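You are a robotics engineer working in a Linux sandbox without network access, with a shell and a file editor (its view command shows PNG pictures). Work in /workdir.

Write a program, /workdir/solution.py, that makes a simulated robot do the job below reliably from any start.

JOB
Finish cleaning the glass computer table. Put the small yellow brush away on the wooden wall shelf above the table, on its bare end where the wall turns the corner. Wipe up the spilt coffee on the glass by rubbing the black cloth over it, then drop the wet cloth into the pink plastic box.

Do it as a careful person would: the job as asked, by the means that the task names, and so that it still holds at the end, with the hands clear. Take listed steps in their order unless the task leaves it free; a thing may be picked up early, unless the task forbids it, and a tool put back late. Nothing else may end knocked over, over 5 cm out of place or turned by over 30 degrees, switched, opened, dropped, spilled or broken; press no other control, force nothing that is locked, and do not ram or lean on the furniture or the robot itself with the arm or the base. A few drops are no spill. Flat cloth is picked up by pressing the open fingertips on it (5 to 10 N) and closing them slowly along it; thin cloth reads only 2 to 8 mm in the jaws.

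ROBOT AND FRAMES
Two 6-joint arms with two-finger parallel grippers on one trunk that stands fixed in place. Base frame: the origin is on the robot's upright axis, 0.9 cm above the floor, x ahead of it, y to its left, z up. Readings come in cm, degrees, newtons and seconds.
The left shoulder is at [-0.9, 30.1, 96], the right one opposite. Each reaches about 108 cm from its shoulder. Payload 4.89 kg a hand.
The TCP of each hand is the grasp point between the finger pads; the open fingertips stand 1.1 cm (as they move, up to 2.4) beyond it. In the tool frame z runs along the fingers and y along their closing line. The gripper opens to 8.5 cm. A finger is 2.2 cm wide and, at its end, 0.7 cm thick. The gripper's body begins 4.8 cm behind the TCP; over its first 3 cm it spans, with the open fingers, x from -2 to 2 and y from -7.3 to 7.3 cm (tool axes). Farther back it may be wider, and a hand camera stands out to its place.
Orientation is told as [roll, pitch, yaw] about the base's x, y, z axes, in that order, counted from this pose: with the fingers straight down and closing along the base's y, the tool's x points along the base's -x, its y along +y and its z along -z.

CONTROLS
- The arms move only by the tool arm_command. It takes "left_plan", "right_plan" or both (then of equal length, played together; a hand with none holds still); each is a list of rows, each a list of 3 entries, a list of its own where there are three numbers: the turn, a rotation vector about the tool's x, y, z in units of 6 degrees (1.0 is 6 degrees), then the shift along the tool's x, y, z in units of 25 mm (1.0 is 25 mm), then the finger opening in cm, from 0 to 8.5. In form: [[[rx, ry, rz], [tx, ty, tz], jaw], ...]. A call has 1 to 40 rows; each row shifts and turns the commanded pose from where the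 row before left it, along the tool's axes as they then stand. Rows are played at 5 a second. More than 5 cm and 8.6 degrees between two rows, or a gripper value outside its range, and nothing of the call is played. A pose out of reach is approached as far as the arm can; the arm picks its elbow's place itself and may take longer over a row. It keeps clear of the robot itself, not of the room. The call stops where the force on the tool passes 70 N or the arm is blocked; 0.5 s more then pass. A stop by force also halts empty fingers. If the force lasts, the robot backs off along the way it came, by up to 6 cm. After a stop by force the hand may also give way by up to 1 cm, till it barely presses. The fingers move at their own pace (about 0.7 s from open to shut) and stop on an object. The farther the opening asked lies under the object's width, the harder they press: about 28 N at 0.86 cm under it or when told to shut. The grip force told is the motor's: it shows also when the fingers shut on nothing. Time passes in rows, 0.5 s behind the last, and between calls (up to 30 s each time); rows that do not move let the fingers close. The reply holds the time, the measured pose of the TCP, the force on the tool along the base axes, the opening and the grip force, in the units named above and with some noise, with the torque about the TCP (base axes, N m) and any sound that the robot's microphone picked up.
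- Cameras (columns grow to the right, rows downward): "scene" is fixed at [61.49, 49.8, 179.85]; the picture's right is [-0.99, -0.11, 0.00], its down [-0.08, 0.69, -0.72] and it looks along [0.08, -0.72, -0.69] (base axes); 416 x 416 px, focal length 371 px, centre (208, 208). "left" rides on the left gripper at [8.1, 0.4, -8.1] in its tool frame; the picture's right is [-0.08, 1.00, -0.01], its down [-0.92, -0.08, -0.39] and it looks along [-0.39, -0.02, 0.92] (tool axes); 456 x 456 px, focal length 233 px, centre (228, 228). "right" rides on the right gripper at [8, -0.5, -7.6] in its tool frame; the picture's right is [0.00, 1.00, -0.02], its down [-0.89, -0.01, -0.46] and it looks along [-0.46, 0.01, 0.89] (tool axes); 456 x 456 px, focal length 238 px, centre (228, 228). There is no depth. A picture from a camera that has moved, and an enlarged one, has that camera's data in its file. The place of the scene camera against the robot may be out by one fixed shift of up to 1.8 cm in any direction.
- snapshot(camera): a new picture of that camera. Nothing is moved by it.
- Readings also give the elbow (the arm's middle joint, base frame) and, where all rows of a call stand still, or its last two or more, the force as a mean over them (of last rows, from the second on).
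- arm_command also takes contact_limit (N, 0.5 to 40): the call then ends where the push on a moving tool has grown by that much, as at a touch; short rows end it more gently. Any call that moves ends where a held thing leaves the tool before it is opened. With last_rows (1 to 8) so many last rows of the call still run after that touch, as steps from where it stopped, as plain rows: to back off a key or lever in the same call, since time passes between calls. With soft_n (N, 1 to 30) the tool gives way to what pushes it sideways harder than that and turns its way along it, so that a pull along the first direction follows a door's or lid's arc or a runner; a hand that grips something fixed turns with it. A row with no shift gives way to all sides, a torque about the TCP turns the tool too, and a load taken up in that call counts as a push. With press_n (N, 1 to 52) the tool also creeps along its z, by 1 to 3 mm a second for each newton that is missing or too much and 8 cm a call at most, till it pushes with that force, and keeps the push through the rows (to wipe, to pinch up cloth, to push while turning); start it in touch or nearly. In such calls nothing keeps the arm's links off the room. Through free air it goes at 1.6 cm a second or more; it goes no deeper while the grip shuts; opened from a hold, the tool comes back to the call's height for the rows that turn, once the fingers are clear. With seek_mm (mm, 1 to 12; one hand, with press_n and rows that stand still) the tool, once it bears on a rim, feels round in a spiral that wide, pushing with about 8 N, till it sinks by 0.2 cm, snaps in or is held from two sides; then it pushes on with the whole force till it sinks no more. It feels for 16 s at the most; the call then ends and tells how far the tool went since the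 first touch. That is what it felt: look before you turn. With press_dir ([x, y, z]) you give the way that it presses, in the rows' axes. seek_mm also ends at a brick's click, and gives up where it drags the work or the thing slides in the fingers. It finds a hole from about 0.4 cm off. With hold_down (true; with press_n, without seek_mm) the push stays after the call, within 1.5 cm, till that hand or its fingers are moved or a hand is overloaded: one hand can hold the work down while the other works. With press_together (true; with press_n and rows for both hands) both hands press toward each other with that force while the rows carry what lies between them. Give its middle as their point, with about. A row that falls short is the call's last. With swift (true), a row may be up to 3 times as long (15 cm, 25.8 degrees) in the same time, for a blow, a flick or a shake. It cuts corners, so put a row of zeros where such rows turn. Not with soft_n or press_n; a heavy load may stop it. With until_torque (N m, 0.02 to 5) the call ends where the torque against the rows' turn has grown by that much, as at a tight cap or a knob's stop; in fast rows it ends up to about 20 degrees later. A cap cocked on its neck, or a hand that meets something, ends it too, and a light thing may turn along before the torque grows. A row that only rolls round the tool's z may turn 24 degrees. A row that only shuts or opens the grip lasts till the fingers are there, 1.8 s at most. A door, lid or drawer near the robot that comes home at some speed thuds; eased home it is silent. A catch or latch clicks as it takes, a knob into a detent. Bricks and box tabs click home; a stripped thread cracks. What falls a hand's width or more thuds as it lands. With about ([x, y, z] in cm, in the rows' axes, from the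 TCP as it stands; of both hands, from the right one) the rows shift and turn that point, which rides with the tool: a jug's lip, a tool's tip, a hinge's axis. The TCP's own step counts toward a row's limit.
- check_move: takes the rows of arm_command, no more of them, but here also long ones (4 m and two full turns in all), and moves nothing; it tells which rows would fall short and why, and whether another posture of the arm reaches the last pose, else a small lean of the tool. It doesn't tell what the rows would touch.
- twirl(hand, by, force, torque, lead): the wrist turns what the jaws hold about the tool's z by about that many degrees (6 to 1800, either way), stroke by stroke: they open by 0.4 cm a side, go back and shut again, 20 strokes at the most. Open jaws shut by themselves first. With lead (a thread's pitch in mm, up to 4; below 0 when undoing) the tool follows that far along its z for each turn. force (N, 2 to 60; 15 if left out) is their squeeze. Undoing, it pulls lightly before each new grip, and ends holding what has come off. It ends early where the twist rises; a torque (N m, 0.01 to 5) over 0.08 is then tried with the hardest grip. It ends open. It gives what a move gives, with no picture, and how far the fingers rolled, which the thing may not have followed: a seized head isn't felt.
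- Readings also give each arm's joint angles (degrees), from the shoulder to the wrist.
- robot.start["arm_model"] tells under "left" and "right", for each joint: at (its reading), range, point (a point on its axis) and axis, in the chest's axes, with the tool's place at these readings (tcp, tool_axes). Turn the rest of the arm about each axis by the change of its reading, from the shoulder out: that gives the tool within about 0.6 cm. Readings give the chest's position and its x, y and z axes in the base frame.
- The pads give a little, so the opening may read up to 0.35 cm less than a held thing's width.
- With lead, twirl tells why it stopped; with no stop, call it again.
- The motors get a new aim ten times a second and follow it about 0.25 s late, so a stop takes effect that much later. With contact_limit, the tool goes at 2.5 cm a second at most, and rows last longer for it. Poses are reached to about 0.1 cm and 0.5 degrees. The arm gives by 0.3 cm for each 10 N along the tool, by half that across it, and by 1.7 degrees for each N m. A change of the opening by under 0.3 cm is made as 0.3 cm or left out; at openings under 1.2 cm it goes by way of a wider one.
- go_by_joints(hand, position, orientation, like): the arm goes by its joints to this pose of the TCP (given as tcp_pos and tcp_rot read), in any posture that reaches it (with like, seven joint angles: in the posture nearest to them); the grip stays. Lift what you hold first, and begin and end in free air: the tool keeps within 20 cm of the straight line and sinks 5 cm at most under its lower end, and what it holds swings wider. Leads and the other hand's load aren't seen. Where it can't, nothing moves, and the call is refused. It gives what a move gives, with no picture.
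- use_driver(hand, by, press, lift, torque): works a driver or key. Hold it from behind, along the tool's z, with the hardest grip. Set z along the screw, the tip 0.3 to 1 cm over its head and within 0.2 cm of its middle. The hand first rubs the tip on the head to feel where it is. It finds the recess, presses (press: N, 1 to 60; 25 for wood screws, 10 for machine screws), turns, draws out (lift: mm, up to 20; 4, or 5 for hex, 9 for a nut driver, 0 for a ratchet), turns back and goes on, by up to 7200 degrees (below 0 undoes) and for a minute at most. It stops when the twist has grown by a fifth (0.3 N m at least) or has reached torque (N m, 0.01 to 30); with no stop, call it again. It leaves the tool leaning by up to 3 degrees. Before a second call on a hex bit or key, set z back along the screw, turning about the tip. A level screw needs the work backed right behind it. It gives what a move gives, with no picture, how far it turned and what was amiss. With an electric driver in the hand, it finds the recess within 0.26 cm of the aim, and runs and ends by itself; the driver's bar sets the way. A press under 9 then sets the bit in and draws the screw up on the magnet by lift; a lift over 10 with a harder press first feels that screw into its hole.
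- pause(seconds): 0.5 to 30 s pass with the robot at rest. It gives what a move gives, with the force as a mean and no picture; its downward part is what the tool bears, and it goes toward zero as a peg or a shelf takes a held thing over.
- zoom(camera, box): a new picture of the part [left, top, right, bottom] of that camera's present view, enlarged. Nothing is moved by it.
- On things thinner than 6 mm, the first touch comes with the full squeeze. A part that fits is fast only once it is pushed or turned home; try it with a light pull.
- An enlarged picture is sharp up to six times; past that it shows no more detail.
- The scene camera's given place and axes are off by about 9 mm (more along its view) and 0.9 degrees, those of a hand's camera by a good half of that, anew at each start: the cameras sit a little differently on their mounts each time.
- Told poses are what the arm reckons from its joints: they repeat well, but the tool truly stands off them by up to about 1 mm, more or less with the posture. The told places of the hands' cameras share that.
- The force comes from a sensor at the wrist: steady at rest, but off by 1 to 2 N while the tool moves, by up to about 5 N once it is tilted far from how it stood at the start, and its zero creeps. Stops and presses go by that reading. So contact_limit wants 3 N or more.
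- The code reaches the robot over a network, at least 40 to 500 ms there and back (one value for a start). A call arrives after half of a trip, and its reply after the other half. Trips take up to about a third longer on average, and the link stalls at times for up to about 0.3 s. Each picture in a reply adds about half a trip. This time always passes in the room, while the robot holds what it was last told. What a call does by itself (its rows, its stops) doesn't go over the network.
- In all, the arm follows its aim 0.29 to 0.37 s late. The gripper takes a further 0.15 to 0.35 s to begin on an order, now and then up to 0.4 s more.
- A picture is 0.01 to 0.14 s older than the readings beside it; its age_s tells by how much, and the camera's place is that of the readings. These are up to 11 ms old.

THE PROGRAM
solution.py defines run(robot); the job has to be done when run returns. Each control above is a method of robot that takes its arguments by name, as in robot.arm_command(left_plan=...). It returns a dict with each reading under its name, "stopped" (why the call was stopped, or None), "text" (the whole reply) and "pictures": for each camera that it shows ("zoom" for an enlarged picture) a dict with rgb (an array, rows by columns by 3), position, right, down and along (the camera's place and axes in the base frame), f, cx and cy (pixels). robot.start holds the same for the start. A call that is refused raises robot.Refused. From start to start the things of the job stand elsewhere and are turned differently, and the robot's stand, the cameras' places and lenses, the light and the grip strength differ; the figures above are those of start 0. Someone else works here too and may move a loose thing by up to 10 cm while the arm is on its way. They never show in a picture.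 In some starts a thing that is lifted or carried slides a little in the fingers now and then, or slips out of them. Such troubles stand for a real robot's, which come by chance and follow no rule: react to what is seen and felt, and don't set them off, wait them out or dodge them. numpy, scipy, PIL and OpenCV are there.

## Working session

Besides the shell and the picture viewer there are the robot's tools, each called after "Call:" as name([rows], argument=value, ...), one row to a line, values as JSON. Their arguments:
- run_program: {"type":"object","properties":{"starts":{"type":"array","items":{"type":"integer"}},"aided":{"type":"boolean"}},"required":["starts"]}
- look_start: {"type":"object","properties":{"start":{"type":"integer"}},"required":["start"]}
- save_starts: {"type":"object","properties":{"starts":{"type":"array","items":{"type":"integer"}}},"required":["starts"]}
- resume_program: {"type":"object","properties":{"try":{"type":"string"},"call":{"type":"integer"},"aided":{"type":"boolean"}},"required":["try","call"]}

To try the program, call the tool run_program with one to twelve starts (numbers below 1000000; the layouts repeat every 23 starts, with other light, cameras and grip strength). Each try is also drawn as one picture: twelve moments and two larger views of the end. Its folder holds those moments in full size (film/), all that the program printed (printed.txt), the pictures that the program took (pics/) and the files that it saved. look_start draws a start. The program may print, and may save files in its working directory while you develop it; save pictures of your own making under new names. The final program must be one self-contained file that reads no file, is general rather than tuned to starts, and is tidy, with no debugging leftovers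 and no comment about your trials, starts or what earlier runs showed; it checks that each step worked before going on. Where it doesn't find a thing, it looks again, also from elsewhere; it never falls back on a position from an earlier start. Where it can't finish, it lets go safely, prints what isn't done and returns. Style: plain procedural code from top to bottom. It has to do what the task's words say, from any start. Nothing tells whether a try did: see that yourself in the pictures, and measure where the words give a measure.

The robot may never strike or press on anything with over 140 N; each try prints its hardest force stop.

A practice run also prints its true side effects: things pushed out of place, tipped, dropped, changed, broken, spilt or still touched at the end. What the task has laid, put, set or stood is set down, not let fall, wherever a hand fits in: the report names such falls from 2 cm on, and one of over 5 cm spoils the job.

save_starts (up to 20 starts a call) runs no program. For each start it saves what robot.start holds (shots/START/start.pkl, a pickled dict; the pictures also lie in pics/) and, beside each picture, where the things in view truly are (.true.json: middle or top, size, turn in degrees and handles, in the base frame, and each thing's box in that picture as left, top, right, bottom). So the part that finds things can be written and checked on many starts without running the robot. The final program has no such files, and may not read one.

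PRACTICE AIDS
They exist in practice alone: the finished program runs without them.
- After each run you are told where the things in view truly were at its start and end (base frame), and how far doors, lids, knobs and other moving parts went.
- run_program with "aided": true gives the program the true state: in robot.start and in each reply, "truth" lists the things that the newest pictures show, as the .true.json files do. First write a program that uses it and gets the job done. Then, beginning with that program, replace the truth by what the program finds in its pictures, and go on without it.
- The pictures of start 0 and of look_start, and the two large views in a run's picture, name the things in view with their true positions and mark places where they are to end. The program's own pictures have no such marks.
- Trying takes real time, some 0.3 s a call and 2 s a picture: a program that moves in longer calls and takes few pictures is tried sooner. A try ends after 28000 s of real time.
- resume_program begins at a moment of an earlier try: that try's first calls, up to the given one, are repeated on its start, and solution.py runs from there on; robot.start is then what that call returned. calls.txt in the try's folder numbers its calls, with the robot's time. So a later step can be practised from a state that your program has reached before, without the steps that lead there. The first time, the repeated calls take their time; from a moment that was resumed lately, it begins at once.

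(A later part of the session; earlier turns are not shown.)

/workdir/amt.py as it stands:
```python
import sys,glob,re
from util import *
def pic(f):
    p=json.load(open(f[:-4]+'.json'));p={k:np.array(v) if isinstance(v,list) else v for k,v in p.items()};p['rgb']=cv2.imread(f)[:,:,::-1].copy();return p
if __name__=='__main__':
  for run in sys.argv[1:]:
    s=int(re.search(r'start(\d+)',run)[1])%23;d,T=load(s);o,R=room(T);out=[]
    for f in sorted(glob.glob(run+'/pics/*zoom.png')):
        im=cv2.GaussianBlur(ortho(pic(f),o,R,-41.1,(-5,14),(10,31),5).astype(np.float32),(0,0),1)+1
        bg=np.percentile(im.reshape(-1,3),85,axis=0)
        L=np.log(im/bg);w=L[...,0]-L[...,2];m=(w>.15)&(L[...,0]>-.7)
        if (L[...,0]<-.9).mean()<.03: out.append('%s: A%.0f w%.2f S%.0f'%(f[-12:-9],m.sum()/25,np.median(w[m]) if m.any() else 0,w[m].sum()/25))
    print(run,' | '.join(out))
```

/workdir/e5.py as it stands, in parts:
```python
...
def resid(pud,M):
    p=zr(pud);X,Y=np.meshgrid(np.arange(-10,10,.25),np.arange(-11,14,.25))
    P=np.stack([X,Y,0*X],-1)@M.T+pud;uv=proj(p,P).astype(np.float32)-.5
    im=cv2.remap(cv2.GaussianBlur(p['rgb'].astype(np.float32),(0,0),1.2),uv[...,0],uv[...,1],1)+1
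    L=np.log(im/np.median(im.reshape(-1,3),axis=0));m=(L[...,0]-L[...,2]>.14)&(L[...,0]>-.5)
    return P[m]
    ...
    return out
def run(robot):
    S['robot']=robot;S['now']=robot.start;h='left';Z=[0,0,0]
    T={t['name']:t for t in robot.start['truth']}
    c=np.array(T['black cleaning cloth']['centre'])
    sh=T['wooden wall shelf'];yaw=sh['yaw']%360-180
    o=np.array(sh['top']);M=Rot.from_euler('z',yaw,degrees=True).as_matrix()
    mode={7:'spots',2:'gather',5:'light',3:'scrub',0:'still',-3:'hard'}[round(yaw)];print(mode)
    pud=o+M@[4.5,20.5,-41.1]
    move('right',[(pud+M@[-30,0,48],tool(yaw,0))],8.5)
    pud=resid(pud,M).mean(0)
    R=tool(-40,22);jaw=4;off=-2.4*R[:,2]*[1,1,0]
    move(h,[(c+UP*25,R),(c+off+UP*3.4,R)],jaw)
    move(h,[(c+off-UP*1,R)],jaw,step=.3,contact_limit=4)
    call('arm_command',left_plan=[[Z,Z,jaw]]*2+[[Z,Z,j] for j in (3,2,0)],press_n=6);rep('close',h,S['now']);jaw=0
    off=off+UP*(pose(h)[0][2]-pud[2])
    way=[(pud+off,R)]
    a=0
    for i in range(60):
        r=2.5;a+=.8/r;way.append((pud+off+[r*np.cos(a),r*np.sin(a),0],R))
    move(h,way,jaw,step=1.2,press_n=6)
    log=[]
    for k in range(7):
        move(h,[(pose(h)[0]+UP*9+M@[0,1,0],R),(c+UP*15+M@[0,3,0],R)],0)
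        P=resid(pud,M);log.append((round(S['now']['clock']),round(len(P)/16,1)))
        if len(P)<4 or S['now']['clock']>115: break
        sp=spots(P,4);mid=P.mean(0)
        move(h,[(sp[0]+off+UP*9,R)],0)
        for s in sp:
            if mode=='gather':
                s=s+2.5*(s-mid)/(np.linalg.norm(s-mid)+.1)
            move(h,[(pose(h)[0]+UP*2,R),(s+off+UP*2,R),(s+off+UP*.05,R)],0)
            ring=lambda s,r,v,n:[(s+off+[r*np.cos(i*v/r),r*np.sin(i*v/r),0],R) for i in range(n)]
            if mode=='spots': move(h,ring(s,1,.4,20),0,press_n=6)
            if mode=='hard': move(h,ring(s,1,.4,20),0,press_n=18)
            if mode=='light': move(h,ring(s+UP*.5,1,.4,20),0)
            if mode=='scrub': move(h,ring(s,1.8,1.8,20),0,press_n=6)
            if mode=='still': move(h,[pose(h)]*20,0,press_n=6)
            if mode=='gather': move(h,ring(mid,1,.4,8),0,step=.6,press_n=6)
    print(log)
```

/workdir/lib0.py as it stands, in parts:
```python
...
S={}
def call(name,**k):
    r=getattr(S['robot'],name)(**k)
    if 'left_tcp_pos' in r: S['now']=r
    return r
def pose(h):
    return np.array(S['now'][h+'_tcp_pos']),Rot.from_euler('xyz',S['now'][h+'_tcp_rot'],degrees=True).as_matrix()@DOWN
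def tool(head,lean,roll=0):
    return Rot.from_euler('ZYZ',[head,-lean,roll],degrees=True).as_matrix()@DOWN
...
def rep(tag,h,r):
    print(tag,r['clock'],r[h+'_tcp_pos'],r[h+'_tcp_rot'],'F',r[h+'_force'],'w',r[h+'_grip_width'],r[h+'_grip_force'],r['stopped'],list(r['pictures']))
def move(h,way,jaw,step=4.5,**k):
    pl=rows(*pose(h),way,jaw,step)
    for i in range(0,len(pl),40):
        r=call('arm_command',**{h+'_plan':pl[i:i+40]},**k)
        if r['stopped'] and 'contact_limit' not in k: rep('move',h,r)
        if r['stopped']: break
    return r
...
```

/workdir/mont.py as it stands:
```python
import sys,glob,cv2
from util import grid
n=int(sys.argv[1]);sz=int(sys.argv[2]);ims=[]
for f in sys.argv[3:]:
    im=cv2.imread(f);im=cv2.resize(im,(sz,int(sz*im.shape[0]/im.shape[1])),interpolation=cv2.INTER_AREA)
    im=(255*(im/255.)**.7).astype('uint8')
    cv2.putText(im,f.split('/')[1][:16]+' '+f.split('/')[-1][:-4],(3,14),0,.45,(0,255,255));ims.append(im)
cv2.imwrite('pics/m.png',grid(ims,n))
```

Call:
run_program(starts=[18,13,1,3,8,12], aided=true)

```text
start 18: the program ran to its end; ended at 153 s after 39 calls; force stops 0; side effects: black cloth is still touched; picture: runs/008_start18/film.png
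truly, at the start (base frame, cm): small yellow brush middle [76.5, 19.4, 76.2], turned -19.0 degrees; wooden wall shelf top [75.4, -28.6, 116.7], turned -173.0 degrees; black cleaning cloth middle [78.6, 8.4, 75.6], its own corners [[84.4, 16.6, 75.6], [70.1, 13.7, 75.6], [72.4, 0.6, 75.8], [85.7, 1.5, 75.6]], 100% lying open; pink plastic box middle [96.7, 29.6, 81.2], turned -83.0 degrees
truly, at the end (base frame, cm): small yellow brush middle [76.5, 19.4, 76.2], turned -19.0 degrees; wooden wall shelf top [75.4, -28.6, 116.7], turned -173.0 degrees; black cleaning cloth middle [78.4, 10.6, 83.2], its own corners [[76.6, 10.4, 78.6], [74.7, 10.6, 80.3], [78.0, 8.6, 79.0], [83.1, 10.4, 81.1]], 16% lying open; pink plastic box middle [96.7, 29.6, 81.2], turned -83.0 degrees; orange bristles middle [83.5, 16.2, 76.3], turned to -0.1 degrees (shut 0.0, open 75.0); orange bristles middle [83.7, 16.4, 76.4], turned to -0.3 degrees (shut 0.0, open 75.0); orange bristles middle [83.5, 16.2, 76.1], turned to 0.1 degrees (shut 0.0, open 75.0); orange bristles middle [84.0, 16.9, 76.5], turned to -0.4 degrees (shut 0.0, open 75.0); orange bristles middle [84.1, 17.4, 76.4], turned to -0.3 degrees (shut 0.0, open 75.0); orange bristles middle [84.0, 17.7, 76.3], turned to -0.1 degrees (shut 0.0, open 75.0); black computer mouse middle [95.8, 5.7, 77.3], turned -142.0 degrees; right mouse button middle [96.5, 3.1, 77.7], turned to -0.0 degrees (shut 0.0, open 2.0); keyboard usb plug middle [107.0, 5.7, 76.0], turned -128.0 degrees; number pad enter key middle [110.7, 11.8, 76.9], slid to -0.0 (shut 0.0, open 0.2); number pad plus key middle [111.2, 8.0, 76.9], slid to -0.0 (shut 0.0, open 0.2); number pad minus key middle [111.5, 5.2, 76.9], slid to -0.0 (shut 0.0, open 0.2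)
truly, parts that move: right mouse button turns from 0 (shut) to 2 (open) degrees: -0 at the start, -0 to -0 on the way, -0 at the end; mouse scroll wheel turns from 0 (shut) to 360 (open) degrees: 0 at the start, 0 to 0 on the way, 0 at the end; left mouse button turns from 0 (shut) to 2 (open) degrees: -0 at the start, -0 to -0 on the way, -0 at the end; number pad enter key slides from 0 (shut) to 2 (open) mm: -0 at the start, -0 to -0 on the way, -0 at the end; number pad plus key slides from 0 (shut) to 2 (open) mm: -0 at the start, -0 to -0 on the way, -0 at the end; number pad point key slides from 0 (shut) to 2 (open) mm: -0 at the start, -0 to -0 on the way, -0 at the end; right shift key slides from 0 (shut) to 2 (open) mm: -0 at the start, -0 to -0 on the way, -0 at the end; orange bristles turns from 0 (shut) to 75 (open) degrees: -0.1 at the start, -0.1 to -0.1 on the way, -0.1 at the end
wide
close 10.9 [77.99, 8.92, 78.32] [-0.2, -22.1, -40.0] F [0.8, -0.5, 5.9] w 0.21 26.4 None []
[(41, 73.7), (64, 60.6), (86, 48.6), (108, 46.1), (130, 43.8), (152, 35.1)]

start 13: the program ran to its end; ended at 160 s after 25 calls; force stops 0; side effects: black cloth is still touched; picture: runs/008_start13/film.png
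truly, at the start (base frame, cm): small yellow brush middle [69.3, 16.1, 75.4], turned -174.0 degrees; wooden wall shelf top [72.6, -31.9, 115.9], turned -178.0 degrees; black cleaning cloth middle [78.5, 4.8, 74.8], its own corners [[84.8, 12.5, 75.0], [70.4, 10.6, 74.9], [71.7, -2.6, 75.0], [85.1, -2.6, 74.8]], 100% lying open; pink plastic box middle [98.1, 24.5, 79.9], turned -88.0 degrees
truly, at the end (base frame, cm): small yellow brush middle [69.3, 16.1, 75.4], turned -174.0 degrees; wooden wall shelf top [72.6, -31.9, 115.9], turned -178.0 degrees; black cleaning cloth middle [79.1, 7.3, 84.4], its own corners [[77.7, 8.7, 78.8], [76.0, 6.5, 80.4], [80.1, 5.9, 81.6], [81.2, 8.5, 83.4]], 18% lying open; pink plastic box middle [98.1, 24.5, 79.9], turned -88.0 degrees; right mouse button middle [98.7, 9.8, 76.9], turned to -0.0 degrees (shut 0.0, open 2.0); mouse scroll wheel middle [99.4, 8.9, 76.8], turned to 0.0 degrees (shut 0.0, open 360.0); left mouse button middle [100.4, 8.3, 76.9], turned to -0.0 degrees (shut 0.0, open 2.0); black computer mouse middle [101.1, 11.0, 76.5], turned 141.0 degrees; keyboard usb plug middle [107.3, 9.7, 75.2], turned -178.0 degrees; number pad enter key middle [110.7, 5.8, 76.1], slid to -0.0 (shut 0.0, open 0.2); number pad plus key middle [110.9, 2.0, 76.1], slid to -0.0 (shut 0.0, open 0.2); number pad minus key middle [111.1, -0.9, 76.1], slid to -0.0 (shut 0.0, open 0.2); number pad point key middle [112.6, 6.8, 76.1], slid to -0.0 (shut 0.0, open 0.2); number pad three key middle [112.7, 4.9, 76.1], slid to -0.0 (shut 0.0, open 0.2); number pad six key middle [112.8, 3.0, 76.1], slid to -0.0 (shut 0.0, open 0.2); number pad nine key middle [112.9, 1.1, 76.1], slid to -0.0 (shut 0.0, open 0.2)
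truly, parts that move: right mouse button turns from 0 (shut) to 2 (open) degrees: -0 at the start, -0 to -0 on the way, -0 at the end; left mouse button turns from 0 (shut) to 2 (open) degrees: -0 at the start, -0 to -0 on the way, -0 at the end; number pad enter key slides from 0 (shut) to 2 (open) mm: -0 at the start, -0 to -0 on the way, -0 at the end; number pad plus key slides from 0 (shut) to 2 (open) mm: -0 at the start, -0 to -0 on the way, -0 at the end; number pad minus key slides from 0 (shut) to 2 (open) mm: -0 at the start, -0 to -0 on the way, -0 at the end; number pad point key slides from 0 (shut) to 2 (open) mm: -0 at the start, -0 to -0 on the way, -0 at the end; number pad three key slides from 0 (shut) to 2 (open) mm: -0 at the start, -0 to -0 on the way, -0 at the end; number pad six key slides from 0 (shut) to 2 (open) mm: -0 at the start, -0 to -0 on the way, -0 at the end
wait
close 16.4 [77.87, 5.26, 77.42] [0.0, -22.2, -40.1] F [-0.5, -0.5, 6.2] w 0.16 81.4 None []
[(47, 64.5), (66, 37.7), (97, 37.7), (128, 37.8), (159, 37.8)]

start 1: the program ran to its end; ended at 146 s after 34 calls; force stops 0; side effects: black cloth is still touched; picture: runs/008_start1/film.png
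truly, at the start (base frame, cm): small yellow brush middle [64.6, 18.5, 75.4], turned -60.0 degrees; wooden wall shelf top [75.6, -32.8, 115.9], turned -175.0 degrees; black cleaning cloth middle [79.8, 4.1, 74.9], its own corners [[85.8, 12.1, 75.0], [71.5, 9.6, 74.9], [73.4, -3.6, 75.1], [86.7, -3.0, 74.9]], 100% lying open; pink plastic box middle [98.6, 24.7, 79.9], turned -85.0 degrees
truly, at the end (base frame, cm): small yellow brush middle [64.6, 18.5, 75.4], turned -60.0 degrees; wooden wall shelf top [75.6, -32.8, 115.9], turned -175.0 degrees; black cleaning cloth middle [79.5, 7.3, 83.0], its own corners [[78.7, 11.5, 79.3], [78.4, 6.0, 81.3], [79.2, 6.8, 79.9], [79.0, 5.2, 77.6]], 17% lying open; pink plastic box middle [98.6, 24.7, 79.9], turned -85.0 degrees; right mouse button middle [99.4, 3.0, 76.9], turned to -0.0 degrees (shut 0.0, open 2.0); black computer mouse middle [100.0, 5.6, 76.5], turned -168.0 degrees; left mouse button middle [101.6, 3.4, 76.9], turned to -0.0 degrees (shut 0.0, open 2.0); keyboard usb plug middle [109.3, 0.9, 75.2], turned -167.0 degrees; number pad enter key middle [112.0, 6.5, 76.2], slid to -0.0 (shut 0.0, open 0.2); number pad plus key middle [112.3, 2.8, 76.2], slid to -0.0 (shut 0.0, open 0.2); number pad minus key middle [112.6, -0.1, 76.2], slid to -0.0 (shut 0.0, open 0.2); number pad point key middle [113.8, 7.7, 76.2], slid to -0.0 (shut 0.0, open 0.2); number pad three key middle [113.9, 5.8, 76.2], slid to -0.0 (shut 0.0, open 0.2); number pad six key middle [114.1, 3.9, 76.2], slid to -0.0 (shut 0.0, open 0.2); number pad nine key middle [114.3, 2.0, 76.2], slid to -0.0 (shut 0.0, open 0.2); number pad times key middle [114.5, 0.1, 76.2], slid to -0.0 (shut 0.0, open 0.2)
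truly, parts that move: right mouse button turns from 0 (shut) to 2 (open) degrees: -0 at the start, -0 to -0 on the way, -0 at the end; left mouse button turns from 0 (shut) to 2 (open) degrees: -0 at the start, -0 to -0 on the way, -0 at the end; number pad enter key slides from 0 (shut) to 2 (open) mm: -0 at the start, -0 to -0 on the way, -0 at the end; number pad plus key slides from 0 (shut) to 2 (open) mm: -0 at the start, -0 to -0 on the way, -0 at the end; number pad zero key slides from 0 (shut) to 2 (open) mm: -0 at the start, -0 to -0 on the way, -0 at the end; backslash key slides from 0 (shut) to 2 (open) mm: -0 at the start, -0 to -0 on the way, -0 at the end; enter key slides from 0 (shut) to 2 (open) mm: -0 at the start, -0 to -0 on the way, -0 at the end; right shift key slides from 0 (shut) to 2 (open) mm: -0 at the start, -0 to -0 on the way, -0 at the end
tips
close 19.8 [79.29, 4.65, 77.54] [0.1, -22.4, -39.9] F [1.0, 0.1, 6.7] w 0.16 16.8 None []
[(49, 69.1), (69, 38.6), (88, 23.4), (107, 28.5), (126, 31.2), (146, 26.1)]

start 3: the program ran to its end; ended at 148 s after 47 calls; force stops 0; side effects: black cloth is still touched; picture: runs/008_start3/film.png
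truly, at the start (base frame, cm): small yellow brush middle [63.7, 17.8, 75.8], turned 15.0 degrees; wooden wall shelf top [72.3, -36.8, 116.2], turned -177.0 degrees; black cleaning cloth middle [77.7, 0.0, 75.2], its own corners [[83.9, 7.9, 75.4], [69.5, 5.7, 75.2], [71.0, -7.4, 75.4], [84.3, -7.3, 75.2]], 100% lying open; pink plastic box middle [97.0, 20.1, 80.3], turned -87.0 degrees
truly, at the end (base frame, cm): small yellow brush middle [63.7, 17.8, 75.8], turned 15.0 degrees; wooden wall shelf top [72.3, -36.8, 116.2], turned -177.0 degrees; black cleaning cloth middle [78.3, 2.5, 87.1], its own corners [[78.3, -0.5, 86.4], [77.6, 0.1, 87.9], [73.8, 3.5, 84.5], [75.9, 3.0, 83.3]], 16% lying open; pink plastic box middle [97.0, 20.1, 80.3], turned -87.0 degrees; black computer mouse middle [94.9, 5.0, 76.9], turned -97.0 degrees; right mouse button middle [97.2, 3.5, 77.3], turned to -0.0 degrees (shut 0.0, open 2.0); left mouse button middle [97.5, 5.8, 77.3], turned to -0.0 degrees (shut 0.0, open 2.0); keyboard usb plug middle [104.9, 3.6, 75.5], turned 166.0 degrees; number pad enter key middle [109.9, 1.5, 76.5], slid to -0.0 (shut 0.0, open 0.2); number pad plus key middle [110.1, -2.3, 76.5], slid to -0.0 (shut 0.0, open 0.2); number pad minus key middle [110.3, -5.1, 76.5], slid to -0.0 (shut 0.0, open 0.2); number pad point key middle [111.7, 2.6, 76.5], slid to -0.0 (shut 0.0, open 0.2); number pad three key middle [111.8, 0.7, 76.5], slid to -0.0 (shut 0.0, open 0.2); number pad six key middle [112.0, -1.2, 76.5], slid to -0.0 (shut 0.0, open 0.2); number pad nine key middle [112.1, -3.1, 76.5], slid to -0.0 (shut 0.0, open 0.2); number pad times key middle [112.2, -5.0, 76.5], slid to -0.0 (shut 0.0, open 0.2)
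truly, parts that move: right mouse button turns from 0 (shut) to 2 (open) degrees: -0 at the start, -0 to -0 on the way, -0 at the end; left mouse button turns from 0 (shut) to 2 (open) degrees: -0 at the start, -0 to -0 on the way, -0 at the end; number pad enter key slides from 0 (shut) to 2 (open) mm: -0 at the start, -0 to -0 on the way, -0 at the end; number pad plus key slides from 0 (shut) to 2 (open) mm: -0 at the start, -0 to -0 on the way, -0 at the end; number pad zero key slides from 0 (shut) to 2 (open) mm: -0 at the start, -0 to -0 on the way, -0 at the end; right arrow key slides from 0 (shut) to 2 (open) mm: -0 at the start, -0 to -0 on the way, -0 at the end; backslash key slides from 0 (shut) to 2 (open) mm: -0 at the start, -0 to -0 on the way, -0 at the end; enter key slides from 0 (shut) to 2 (open) mm: -0 at the start, -0 to -0 on the way, -0 at the end
regrip
close 19.8 [77.1, 0.44, 77.87] [-0.3, -22.1, -39.6] F [-1.4, 0.8, 5.6] w 0.11 66.5 None []
close 65.0 [77.19, -0.43, 77.98] [0.0, -22.5, -40.1] F [-0.1, 0.9, 6.1] w 0.65 8.9 None []
close 94.5 [77.14, -0.55, 77.89] [0.2, -22.1, -40.1] F [-1.3, -0.6, 6.0] w 0.07 67.1 None []
close 128.3 [77.19, -0.42, 77.98] [0.0, -22.1, -39.9] F [-0.9, 0.9, 5.9] w 0.4 12.9 None []
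[(50, 68.4), (84, 22.4), (114, 27.0), (147, 25.2)]

start 8: the program ran to its end; ended at 141 s after 34 calls; force stops 0; side effects: black cloth is still touched; picture: runs/008_start8/film.png
truly, at the start (base frame, cm): small yellow brush middle [72.4, 16.6, 75.3], turned 129.0 degrees; wooden wall shelf top [72.0, -35.0, 115.7], turned 180.0 degrees; black cleaning cloth middle [79.7, 1.3, 74.7], its own corners [[86.3, 8.8, 74.9], [71.9, 7.5, 74.7], [72.5, -5.7, 74.9], [85.9, -6.4, 74.7]], 100% lying open; pink plastic box middle [100.2, 20.1, 80.1], turned -90.0 degrees
truly, at the end (base frame, cm): small yellow brush middle [72.4, 16.6, 75.3], turned 129.0 degrees; wooden wall shelf top [72.0, -35.0, 115.7], turned 180.0 degrees; black cleaning cloth middle [79.8, 3.8, 84.6], its own corners [[80.0, 4.5, 82.0], [77.3, 5.1, 81.1], [79.2, 2.2, 81.3], [80.0, 1.6, 79.8]], 15% lying open; pink plastic box middle [100.2, 20.1, 80.1], turned -90.0 degrees; right mouse button middle [99.0, -1.6, 76.8], turned to -0.0 degrees (shut 0.0, open 2.0); black computer mouse middle [99.9, 1.0, 76.4], turned -174.0 degrees; mouse scroll wheel middle [100.2, -1.7, 76.7], turned to 0.0 degrees (shut 0.0, open 360.0); left mouse button middle [101.3, -1.3, 76.8], turned to -0.0 degrees (shut 0.0, open 2.0); keyboard usb plug middle [104.9, -4.5, 75.0], turned -172.0 degrees; number pad enter key middle [111.9, 0.8, 76.0], slid to -0.0 (shut 0.0, open 0.2); number pad plus key middle [111.9, -3.0, 76.0], slid to -0.0 (shut 0.0, open 0.2); number pad minus key middle [111.9, -5.9, 76.0], slid to -0.0 (shut 0.0, open 0.2); number pad point key middle [113.8, 1.8, 76.0], slid to -0.0 (shut 0.0, open 0.2); number pad three key middle [113.8, -0.1, 76.0],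 slid to -0.0 (shut 0.0, open 0.2); number pad six key middle [113.8, -2.0, 76.0], slid to -0.0 (shut 0.0, open 0.2); number pad nine key middle [113.8, -3.9, 76.0], slid to -0.0 (shut 0.0, open 0.2)
truly, parts that move: right mouse button turns from 0 (shut) to 2 (open) degrees: -0 at the start, -0 to -0 on the way, -0 at the end; number pad enter key slides from 0 (shut) to 2 (open) mm: -0 at the start, -0 to -0 on the way, -0 at the end; number pad plus key slides from 0 (shut) to 2 (open) mm: -0 at the start, -0 to -0 on the way, -0 at the end; number pad zero key slides from 0 (shut) to 2 (open) mm: -0 at the start, -0 to -0 on the way, -0 at the end; backslash key slides from 0 (shut) to 2 (open) mm: -0 at the start, -0 to -0 on the way, -0 at the end; enter key slides from 0 (shut) to 2 (open) mm: -0 at the start, -0 to -0 on the way, -0 at the end; backspace key slides from 0 (shut) to 2 (open) mm: -0 at the start, -0 to -0 on the way, -0 at the end; right shift key slides from 0 (shut) to 2 (open) mm: -0 at the start, -0 to -0 on the way, -0 at the end
flat
close 81.1 [75.28, -15.64, 77.39] [-0.4, -22.1, -40.2] F [-0.4, -1.6, 6.3] w 0.28 16.3 None []
[(84, 28.4), (103, 37.8), (122, 27.8), (141, 33.9)]

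start 12: the program ran to its end; ended at 150 s after 59 calls; force stops 0; side effects: black cloth is still touched; picture: runs/008_start12/film.png
truly, at the start (base frame, cm): small yellow brush middle [74.6, 14.2, 76.2], turned -109.0 degrees; wooden wall shelf top [69.4, -40.2, 116.7], turned 177.0 degrees; black cleaning cloth middle [79.0, -4.3, 75.7], its own corners [[86.0, 2.8, 75.8], [71.5, 2.3, 75.7], [71.5, -10.9, 75.9], [84.7, -12.3, 75.7]], 100% lying open; pink plastic box middle [101.4, 13.1, 81.5], turned -93.0 degrees
truly, at the end (base frame, cm): small yellow brush middle [74.6, 14.2, 76.2], turned -109.0 degrees; wooden wall shelf top [69.4, -40.2, 116.7], turned 177.0 degrees; black cleaning cloth middle [79.5, -1.2, 82.5], its own corners [[80.4, 1.5, 79.5], [78.6, 2.4, 79.2], [77.7, 0.7, 78.8], [81.9, -2.0, 78.8]], 15% lying open; pink plastic box middle [101.4, 13.1, 81.5], turned -93.0 degrees; orange bristles middle [72.6, 6.6, 76.5], turned to -0.3 degrees (shut 0.0, open 75.0); orange bristles middle [72.9, 6.7, 76.3], turned to -0.1 degrees (shut 0.0, open 75.0); orange bristles middle [72.9, 6.6, 76.1], turned to 0.1 degrees (shut 0.0, open 75.0); orange bristles middle [72.1, 6.7, 76.6], turned to -0.4 degrees (shut 0.0, open 75.0); orange bristles middle [71.6, 6.9, 76.5], turned to -0.3 degrees (shut 0.0, open 75.0); black computer mouse middle [97.9, -10.1, 77.4], turned -146.0 degrees; right mouse button middle [98.4, -12.8, 77.7], turned to -0.0 degrees (shut 0.0, open 2.0); left mouse button middle [100.2, -11.6, 77.8], turned to -0.0 degrees (shut 0.0, open 2.0); keyboard usb plug middle [104.3, -12.3, 76.0], turned 118.0 degrees; number pad enter key middle [111.1, -6.5, 77.0], slid to -0.0 (shut 0.0, open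 0.2); number pad plus key middle [110.9, -10.3, 77.0], slid to -0.0 (shut 0.0, open 0.2); number pad minus key middle [110.8, -13.2, 77.0], slid to -0.0 (shut 0.0, open 0.2)
truly, parts that move: right mouse button turns from 0 (shut) to 2 (open) degrees: -0 at the start, -0 to -0 on the way, -0 at the end; left mouse button turns from 0 (shut) to 2 (open) degrees: -0 at the start, -0 to -0 on the way, -0 at the end; number pad enter key slides from 0 (shut) to 2 (open) mm: -0 at the start, -0 to -0 on the way, -0 at the end; number pad plus key slides from 0 (shut) to 2 (open) mm: -0 at the start, -0 to -0 on the way, -0 at the end; number pad zero key slides from 0 (shut) to 2 (open) mm: -0 at the start, -0 to -0 on the way, -0 at the end; right arrow key slides from 0 (shut) to 2 (open) mm: -0 at the start, -0 to -0 on the way, -0 at the end; backslash key slides from 0 (shut) to 2 (open) mm: -0 at the start, -0 to -0 on the way, -0 at the end; enter key slides from 0 (shut) to 2 (open) mm: -0 at the start, -0 to -0 on the way, -0 at the end
strokes
close 15.9 [78.41, -3.84, 78.38] [0.0, -22.0, -40.1] F [0.7, -0.1, 6.8] w 0.12 52.9 None []
[(46, 82.1), (67, 87.7), (87, 52.5), (108, 33.4), (129, 24.3), (150, 18.0)]
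```

```bash
cd /workdir; f(){ ls runs/008_start$1/pics/*zoom.png | sed -n "$2"; }; python3 mont.py 6 280 $(f 18 2,7p) $(f 12 2,7p) $(f 1 2,7p) $(f 13 '3p;6p') $(f 8 '3,4p') runs/008_start{12,3}/pics/*[1-9]_left.png; python3 amt.py runs/008*
```

```text
runs/008_start1 017: A69 w0.52 S34 | 024: A38 w0.43 S16 | 030: A23 w0.36 S8 | 036: A27 w0.36 S10 | 042: A30 w0.36 S11 | 048: A25 w0.33 S9
runs/008_start12 017: A82 w0.47 S36 | 031: A87 w0.39 S31 | 044: A52 w0.35 S17 | 056: A32 w0.35 S11 | 067: A21 w0.24 S6 | 079: A16 w0.23 S4
runs/008_start13 017: A63 w0.39 S23 | 026: A36 w0.32 S11 | 029: A36 w0.32 S11 | 032: A36 w0.32 S11 | 035: A36 w0.32 S11
runs/008_start18 016: A74 w0.47 S32 | 025: A60 w0.42 S23 | 032: A49 w0.41 S19 | 039: A46 w0.41 S18 | 046: A43 w0.41 S17 | 053: A35 w0.40 S13
runs/008_start3 017: A67 w0.40 S25 | 034: A21 w0.35 S7 | 049: A24 w0.27 S7 | 063: A23 w0.28 S6
runs/008_start8 026: A40 w0.47 S17 | 035: A38 w0.37 S13 | 042: A27 w0.32 S8 | 049: A33 w0.31 S10
```

View /workdir/pics/m.png

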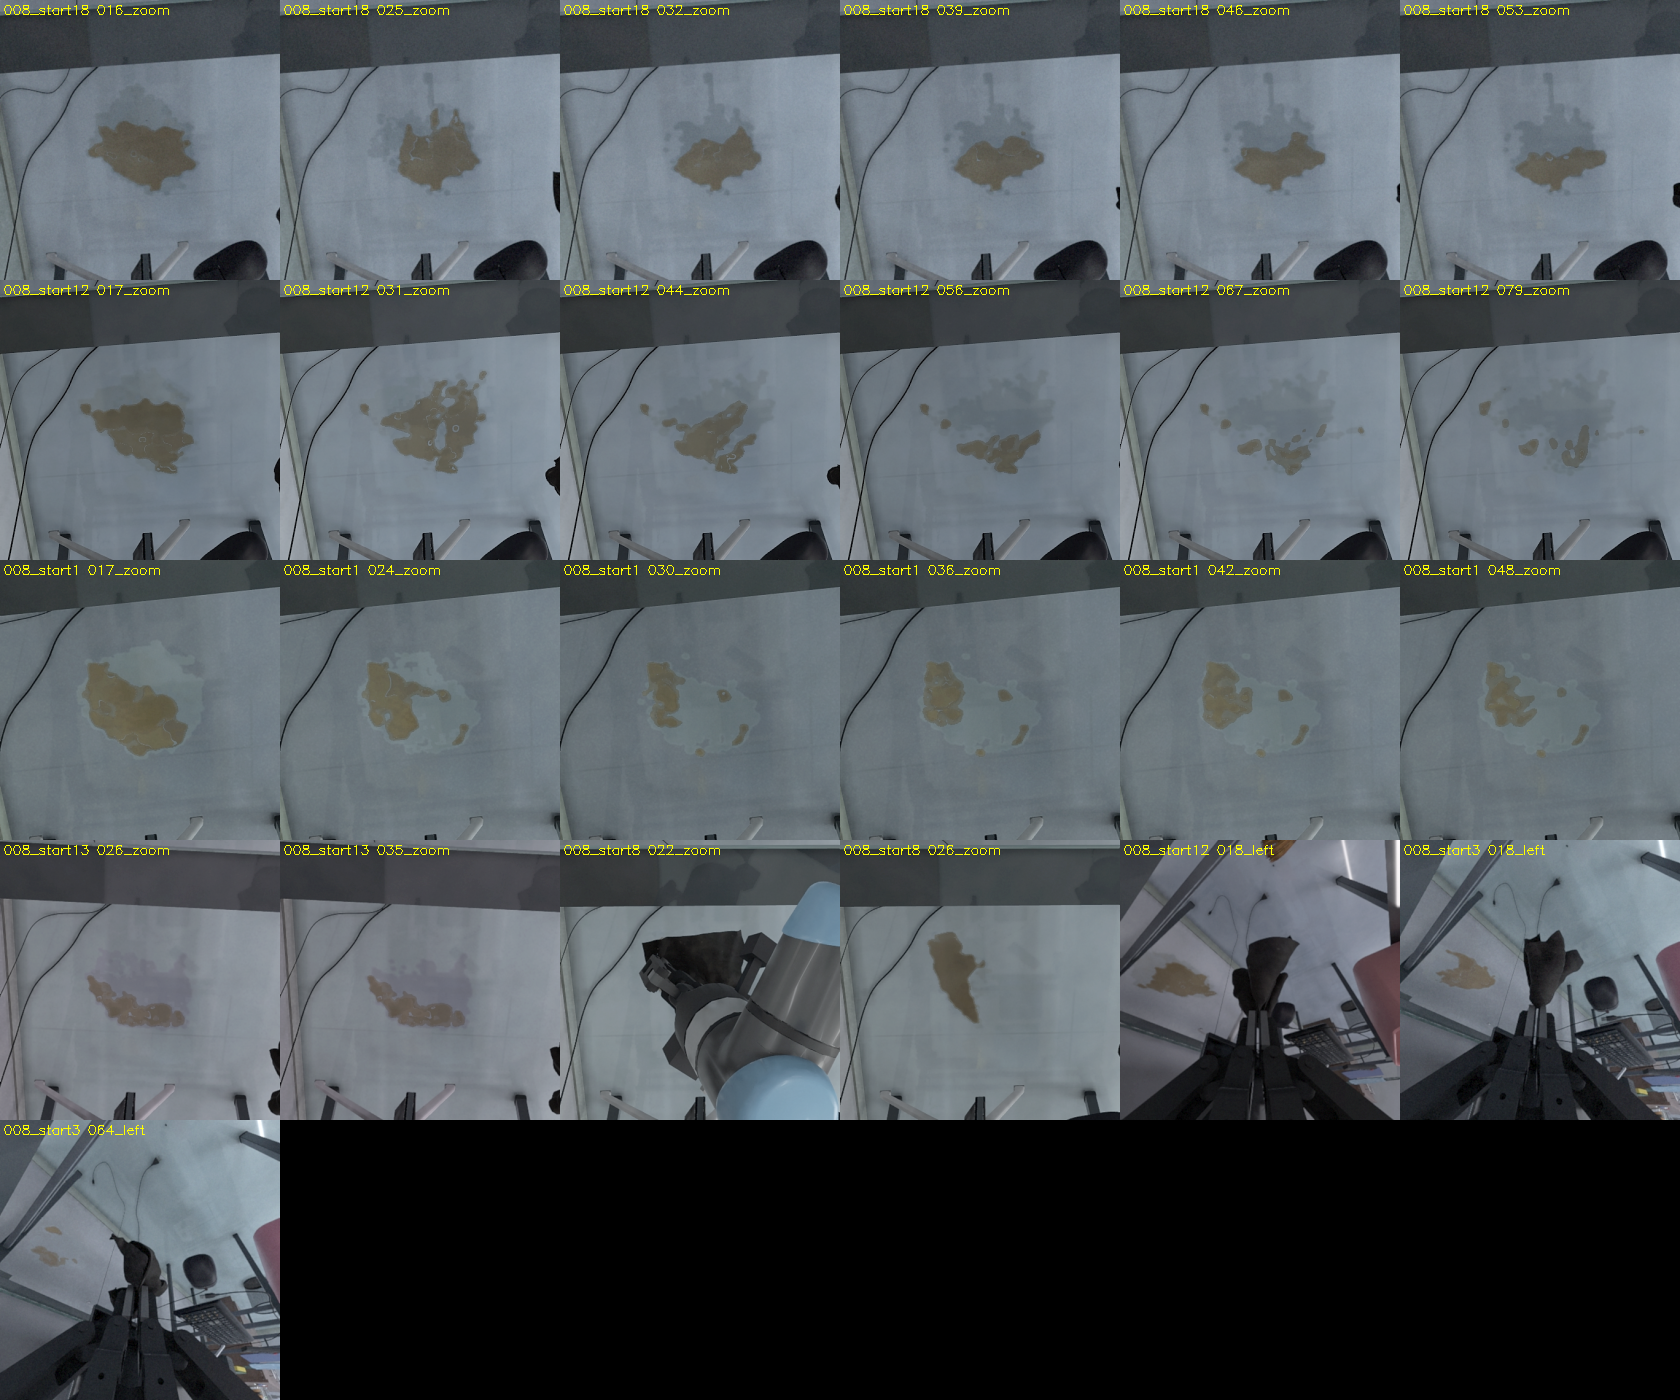

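```bash
cd /workdir; python3 - <<'E'
s=open('e5.py').read();s=s[:s.index('def run')].replace('np.arange(-11,14,.25)','np.arange(-13,18,.25)').replace('r=50','r=58')
open('e7.py','w').write(s+'''
def run(robot):
    S['robot']=robot;S['now']=robot.start;h='left';Z=[0,0,0]
    T={t['name']:t for t in robot.start['truth']}
    c=np.array(T['black cleaning cloth']['centre'])
    sh=T['wooden wall shelf'];yaw=sh['yaw']%360-180
    o=np.array(sh['top']);M=Rot.from_euler('z',yaw,degrees=True).as_matrix()
    mode={7:'both',2:'base',5:'hover',3:'big',0:'edge',-3:'fast'}[round(yaw)];print(mode)
    pud=o+M@[4.5,20.5,-41.1]
    move('right',[(pud+M@[-30,0,48],tool(yaw,0))],8.5)
    P=resid(pud,M);pud=P.mean(0)
    R=tool(-40,24);jaw=6 if mode=='big' else 3.5;off=-2.4*R[:,2]*[1,1,0]
    g=c+M@[0,4,0]*(mode=='edge')
    move(h,[(g+UP*25,R),(g+off+UP*3.4,R)],jaw)
    move(h,[(g+off-UP*1,R)],jaw,step=.3,contact_limit=4)
    call('arm_command',left_plan=[[Z,Z,jaw]]*2+[[Z,Z,j] for j in (jaw-.7,1.5,0)],press_n=6);rep('close',h,S['now'])
    off[2]=pose(h)[0][2]-pud[2]
    lift={'big':7,'edge':10}.get(mode,3);log=[];d=M[:,1];n=M[:,0]
    for k in range(9):
        Q=P;lanes=[]
        while len(Q)>2 and len(lanes)<4:
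            t=(Q-pud)@n;D=abs(t[:,None]-t[None])<1.5;i=D.sum(1).argmax();q=(Q[D[i]]-pud)@d
            lanes.append((min(t[D[i]].mean(),6),max(q.min()-2.5,-9),min(q.max()+9,19)));Q=Q[~D[i]]
        for j,(t,a,b) in enumerate(sorted(lanes)[::-1]):
            A=pud+off+t*n+a*d;B=pud+off+t*n+b*d
            if mode=='both':
                A=pud+off+t*n+max(a-6,-14)*d
                if j==0: move(h,[(B+UP*3,R),(B,R)],0)
                move(h,[(B,R),(A,R),(B,R)],0,step=1.6,press_n=6);continue
            p=pose(h)[0];p[2]=A[2]+lift
            if mode=='hover':
                move(h,[(p,R),(A+UP*lift,R),(A+UP*.6,R)],0);move(h,[(B+UP*.6,R)],0,step=1)
            else:
                move(h,[(p,R),(A+UP*lift,R),(A+UP*.05,R)],0);move(h,[(B,R)],0,step=2.5 if mode=='fast' else 1,press_n=6)
        move(h,[(pose(h)[0]+UP*9,R),(c+UP*15+M@[0,7,0],R)],0)
        P=resid(pud,M);log.append((round(S['now']['clock']),round(len(P)/16,1)))
        if len(P)<4 or S['now']['clock']>150: break
    print(log)
''')
E
cat lib0.py e7.py > solution.py
```

```text
(no output)
```

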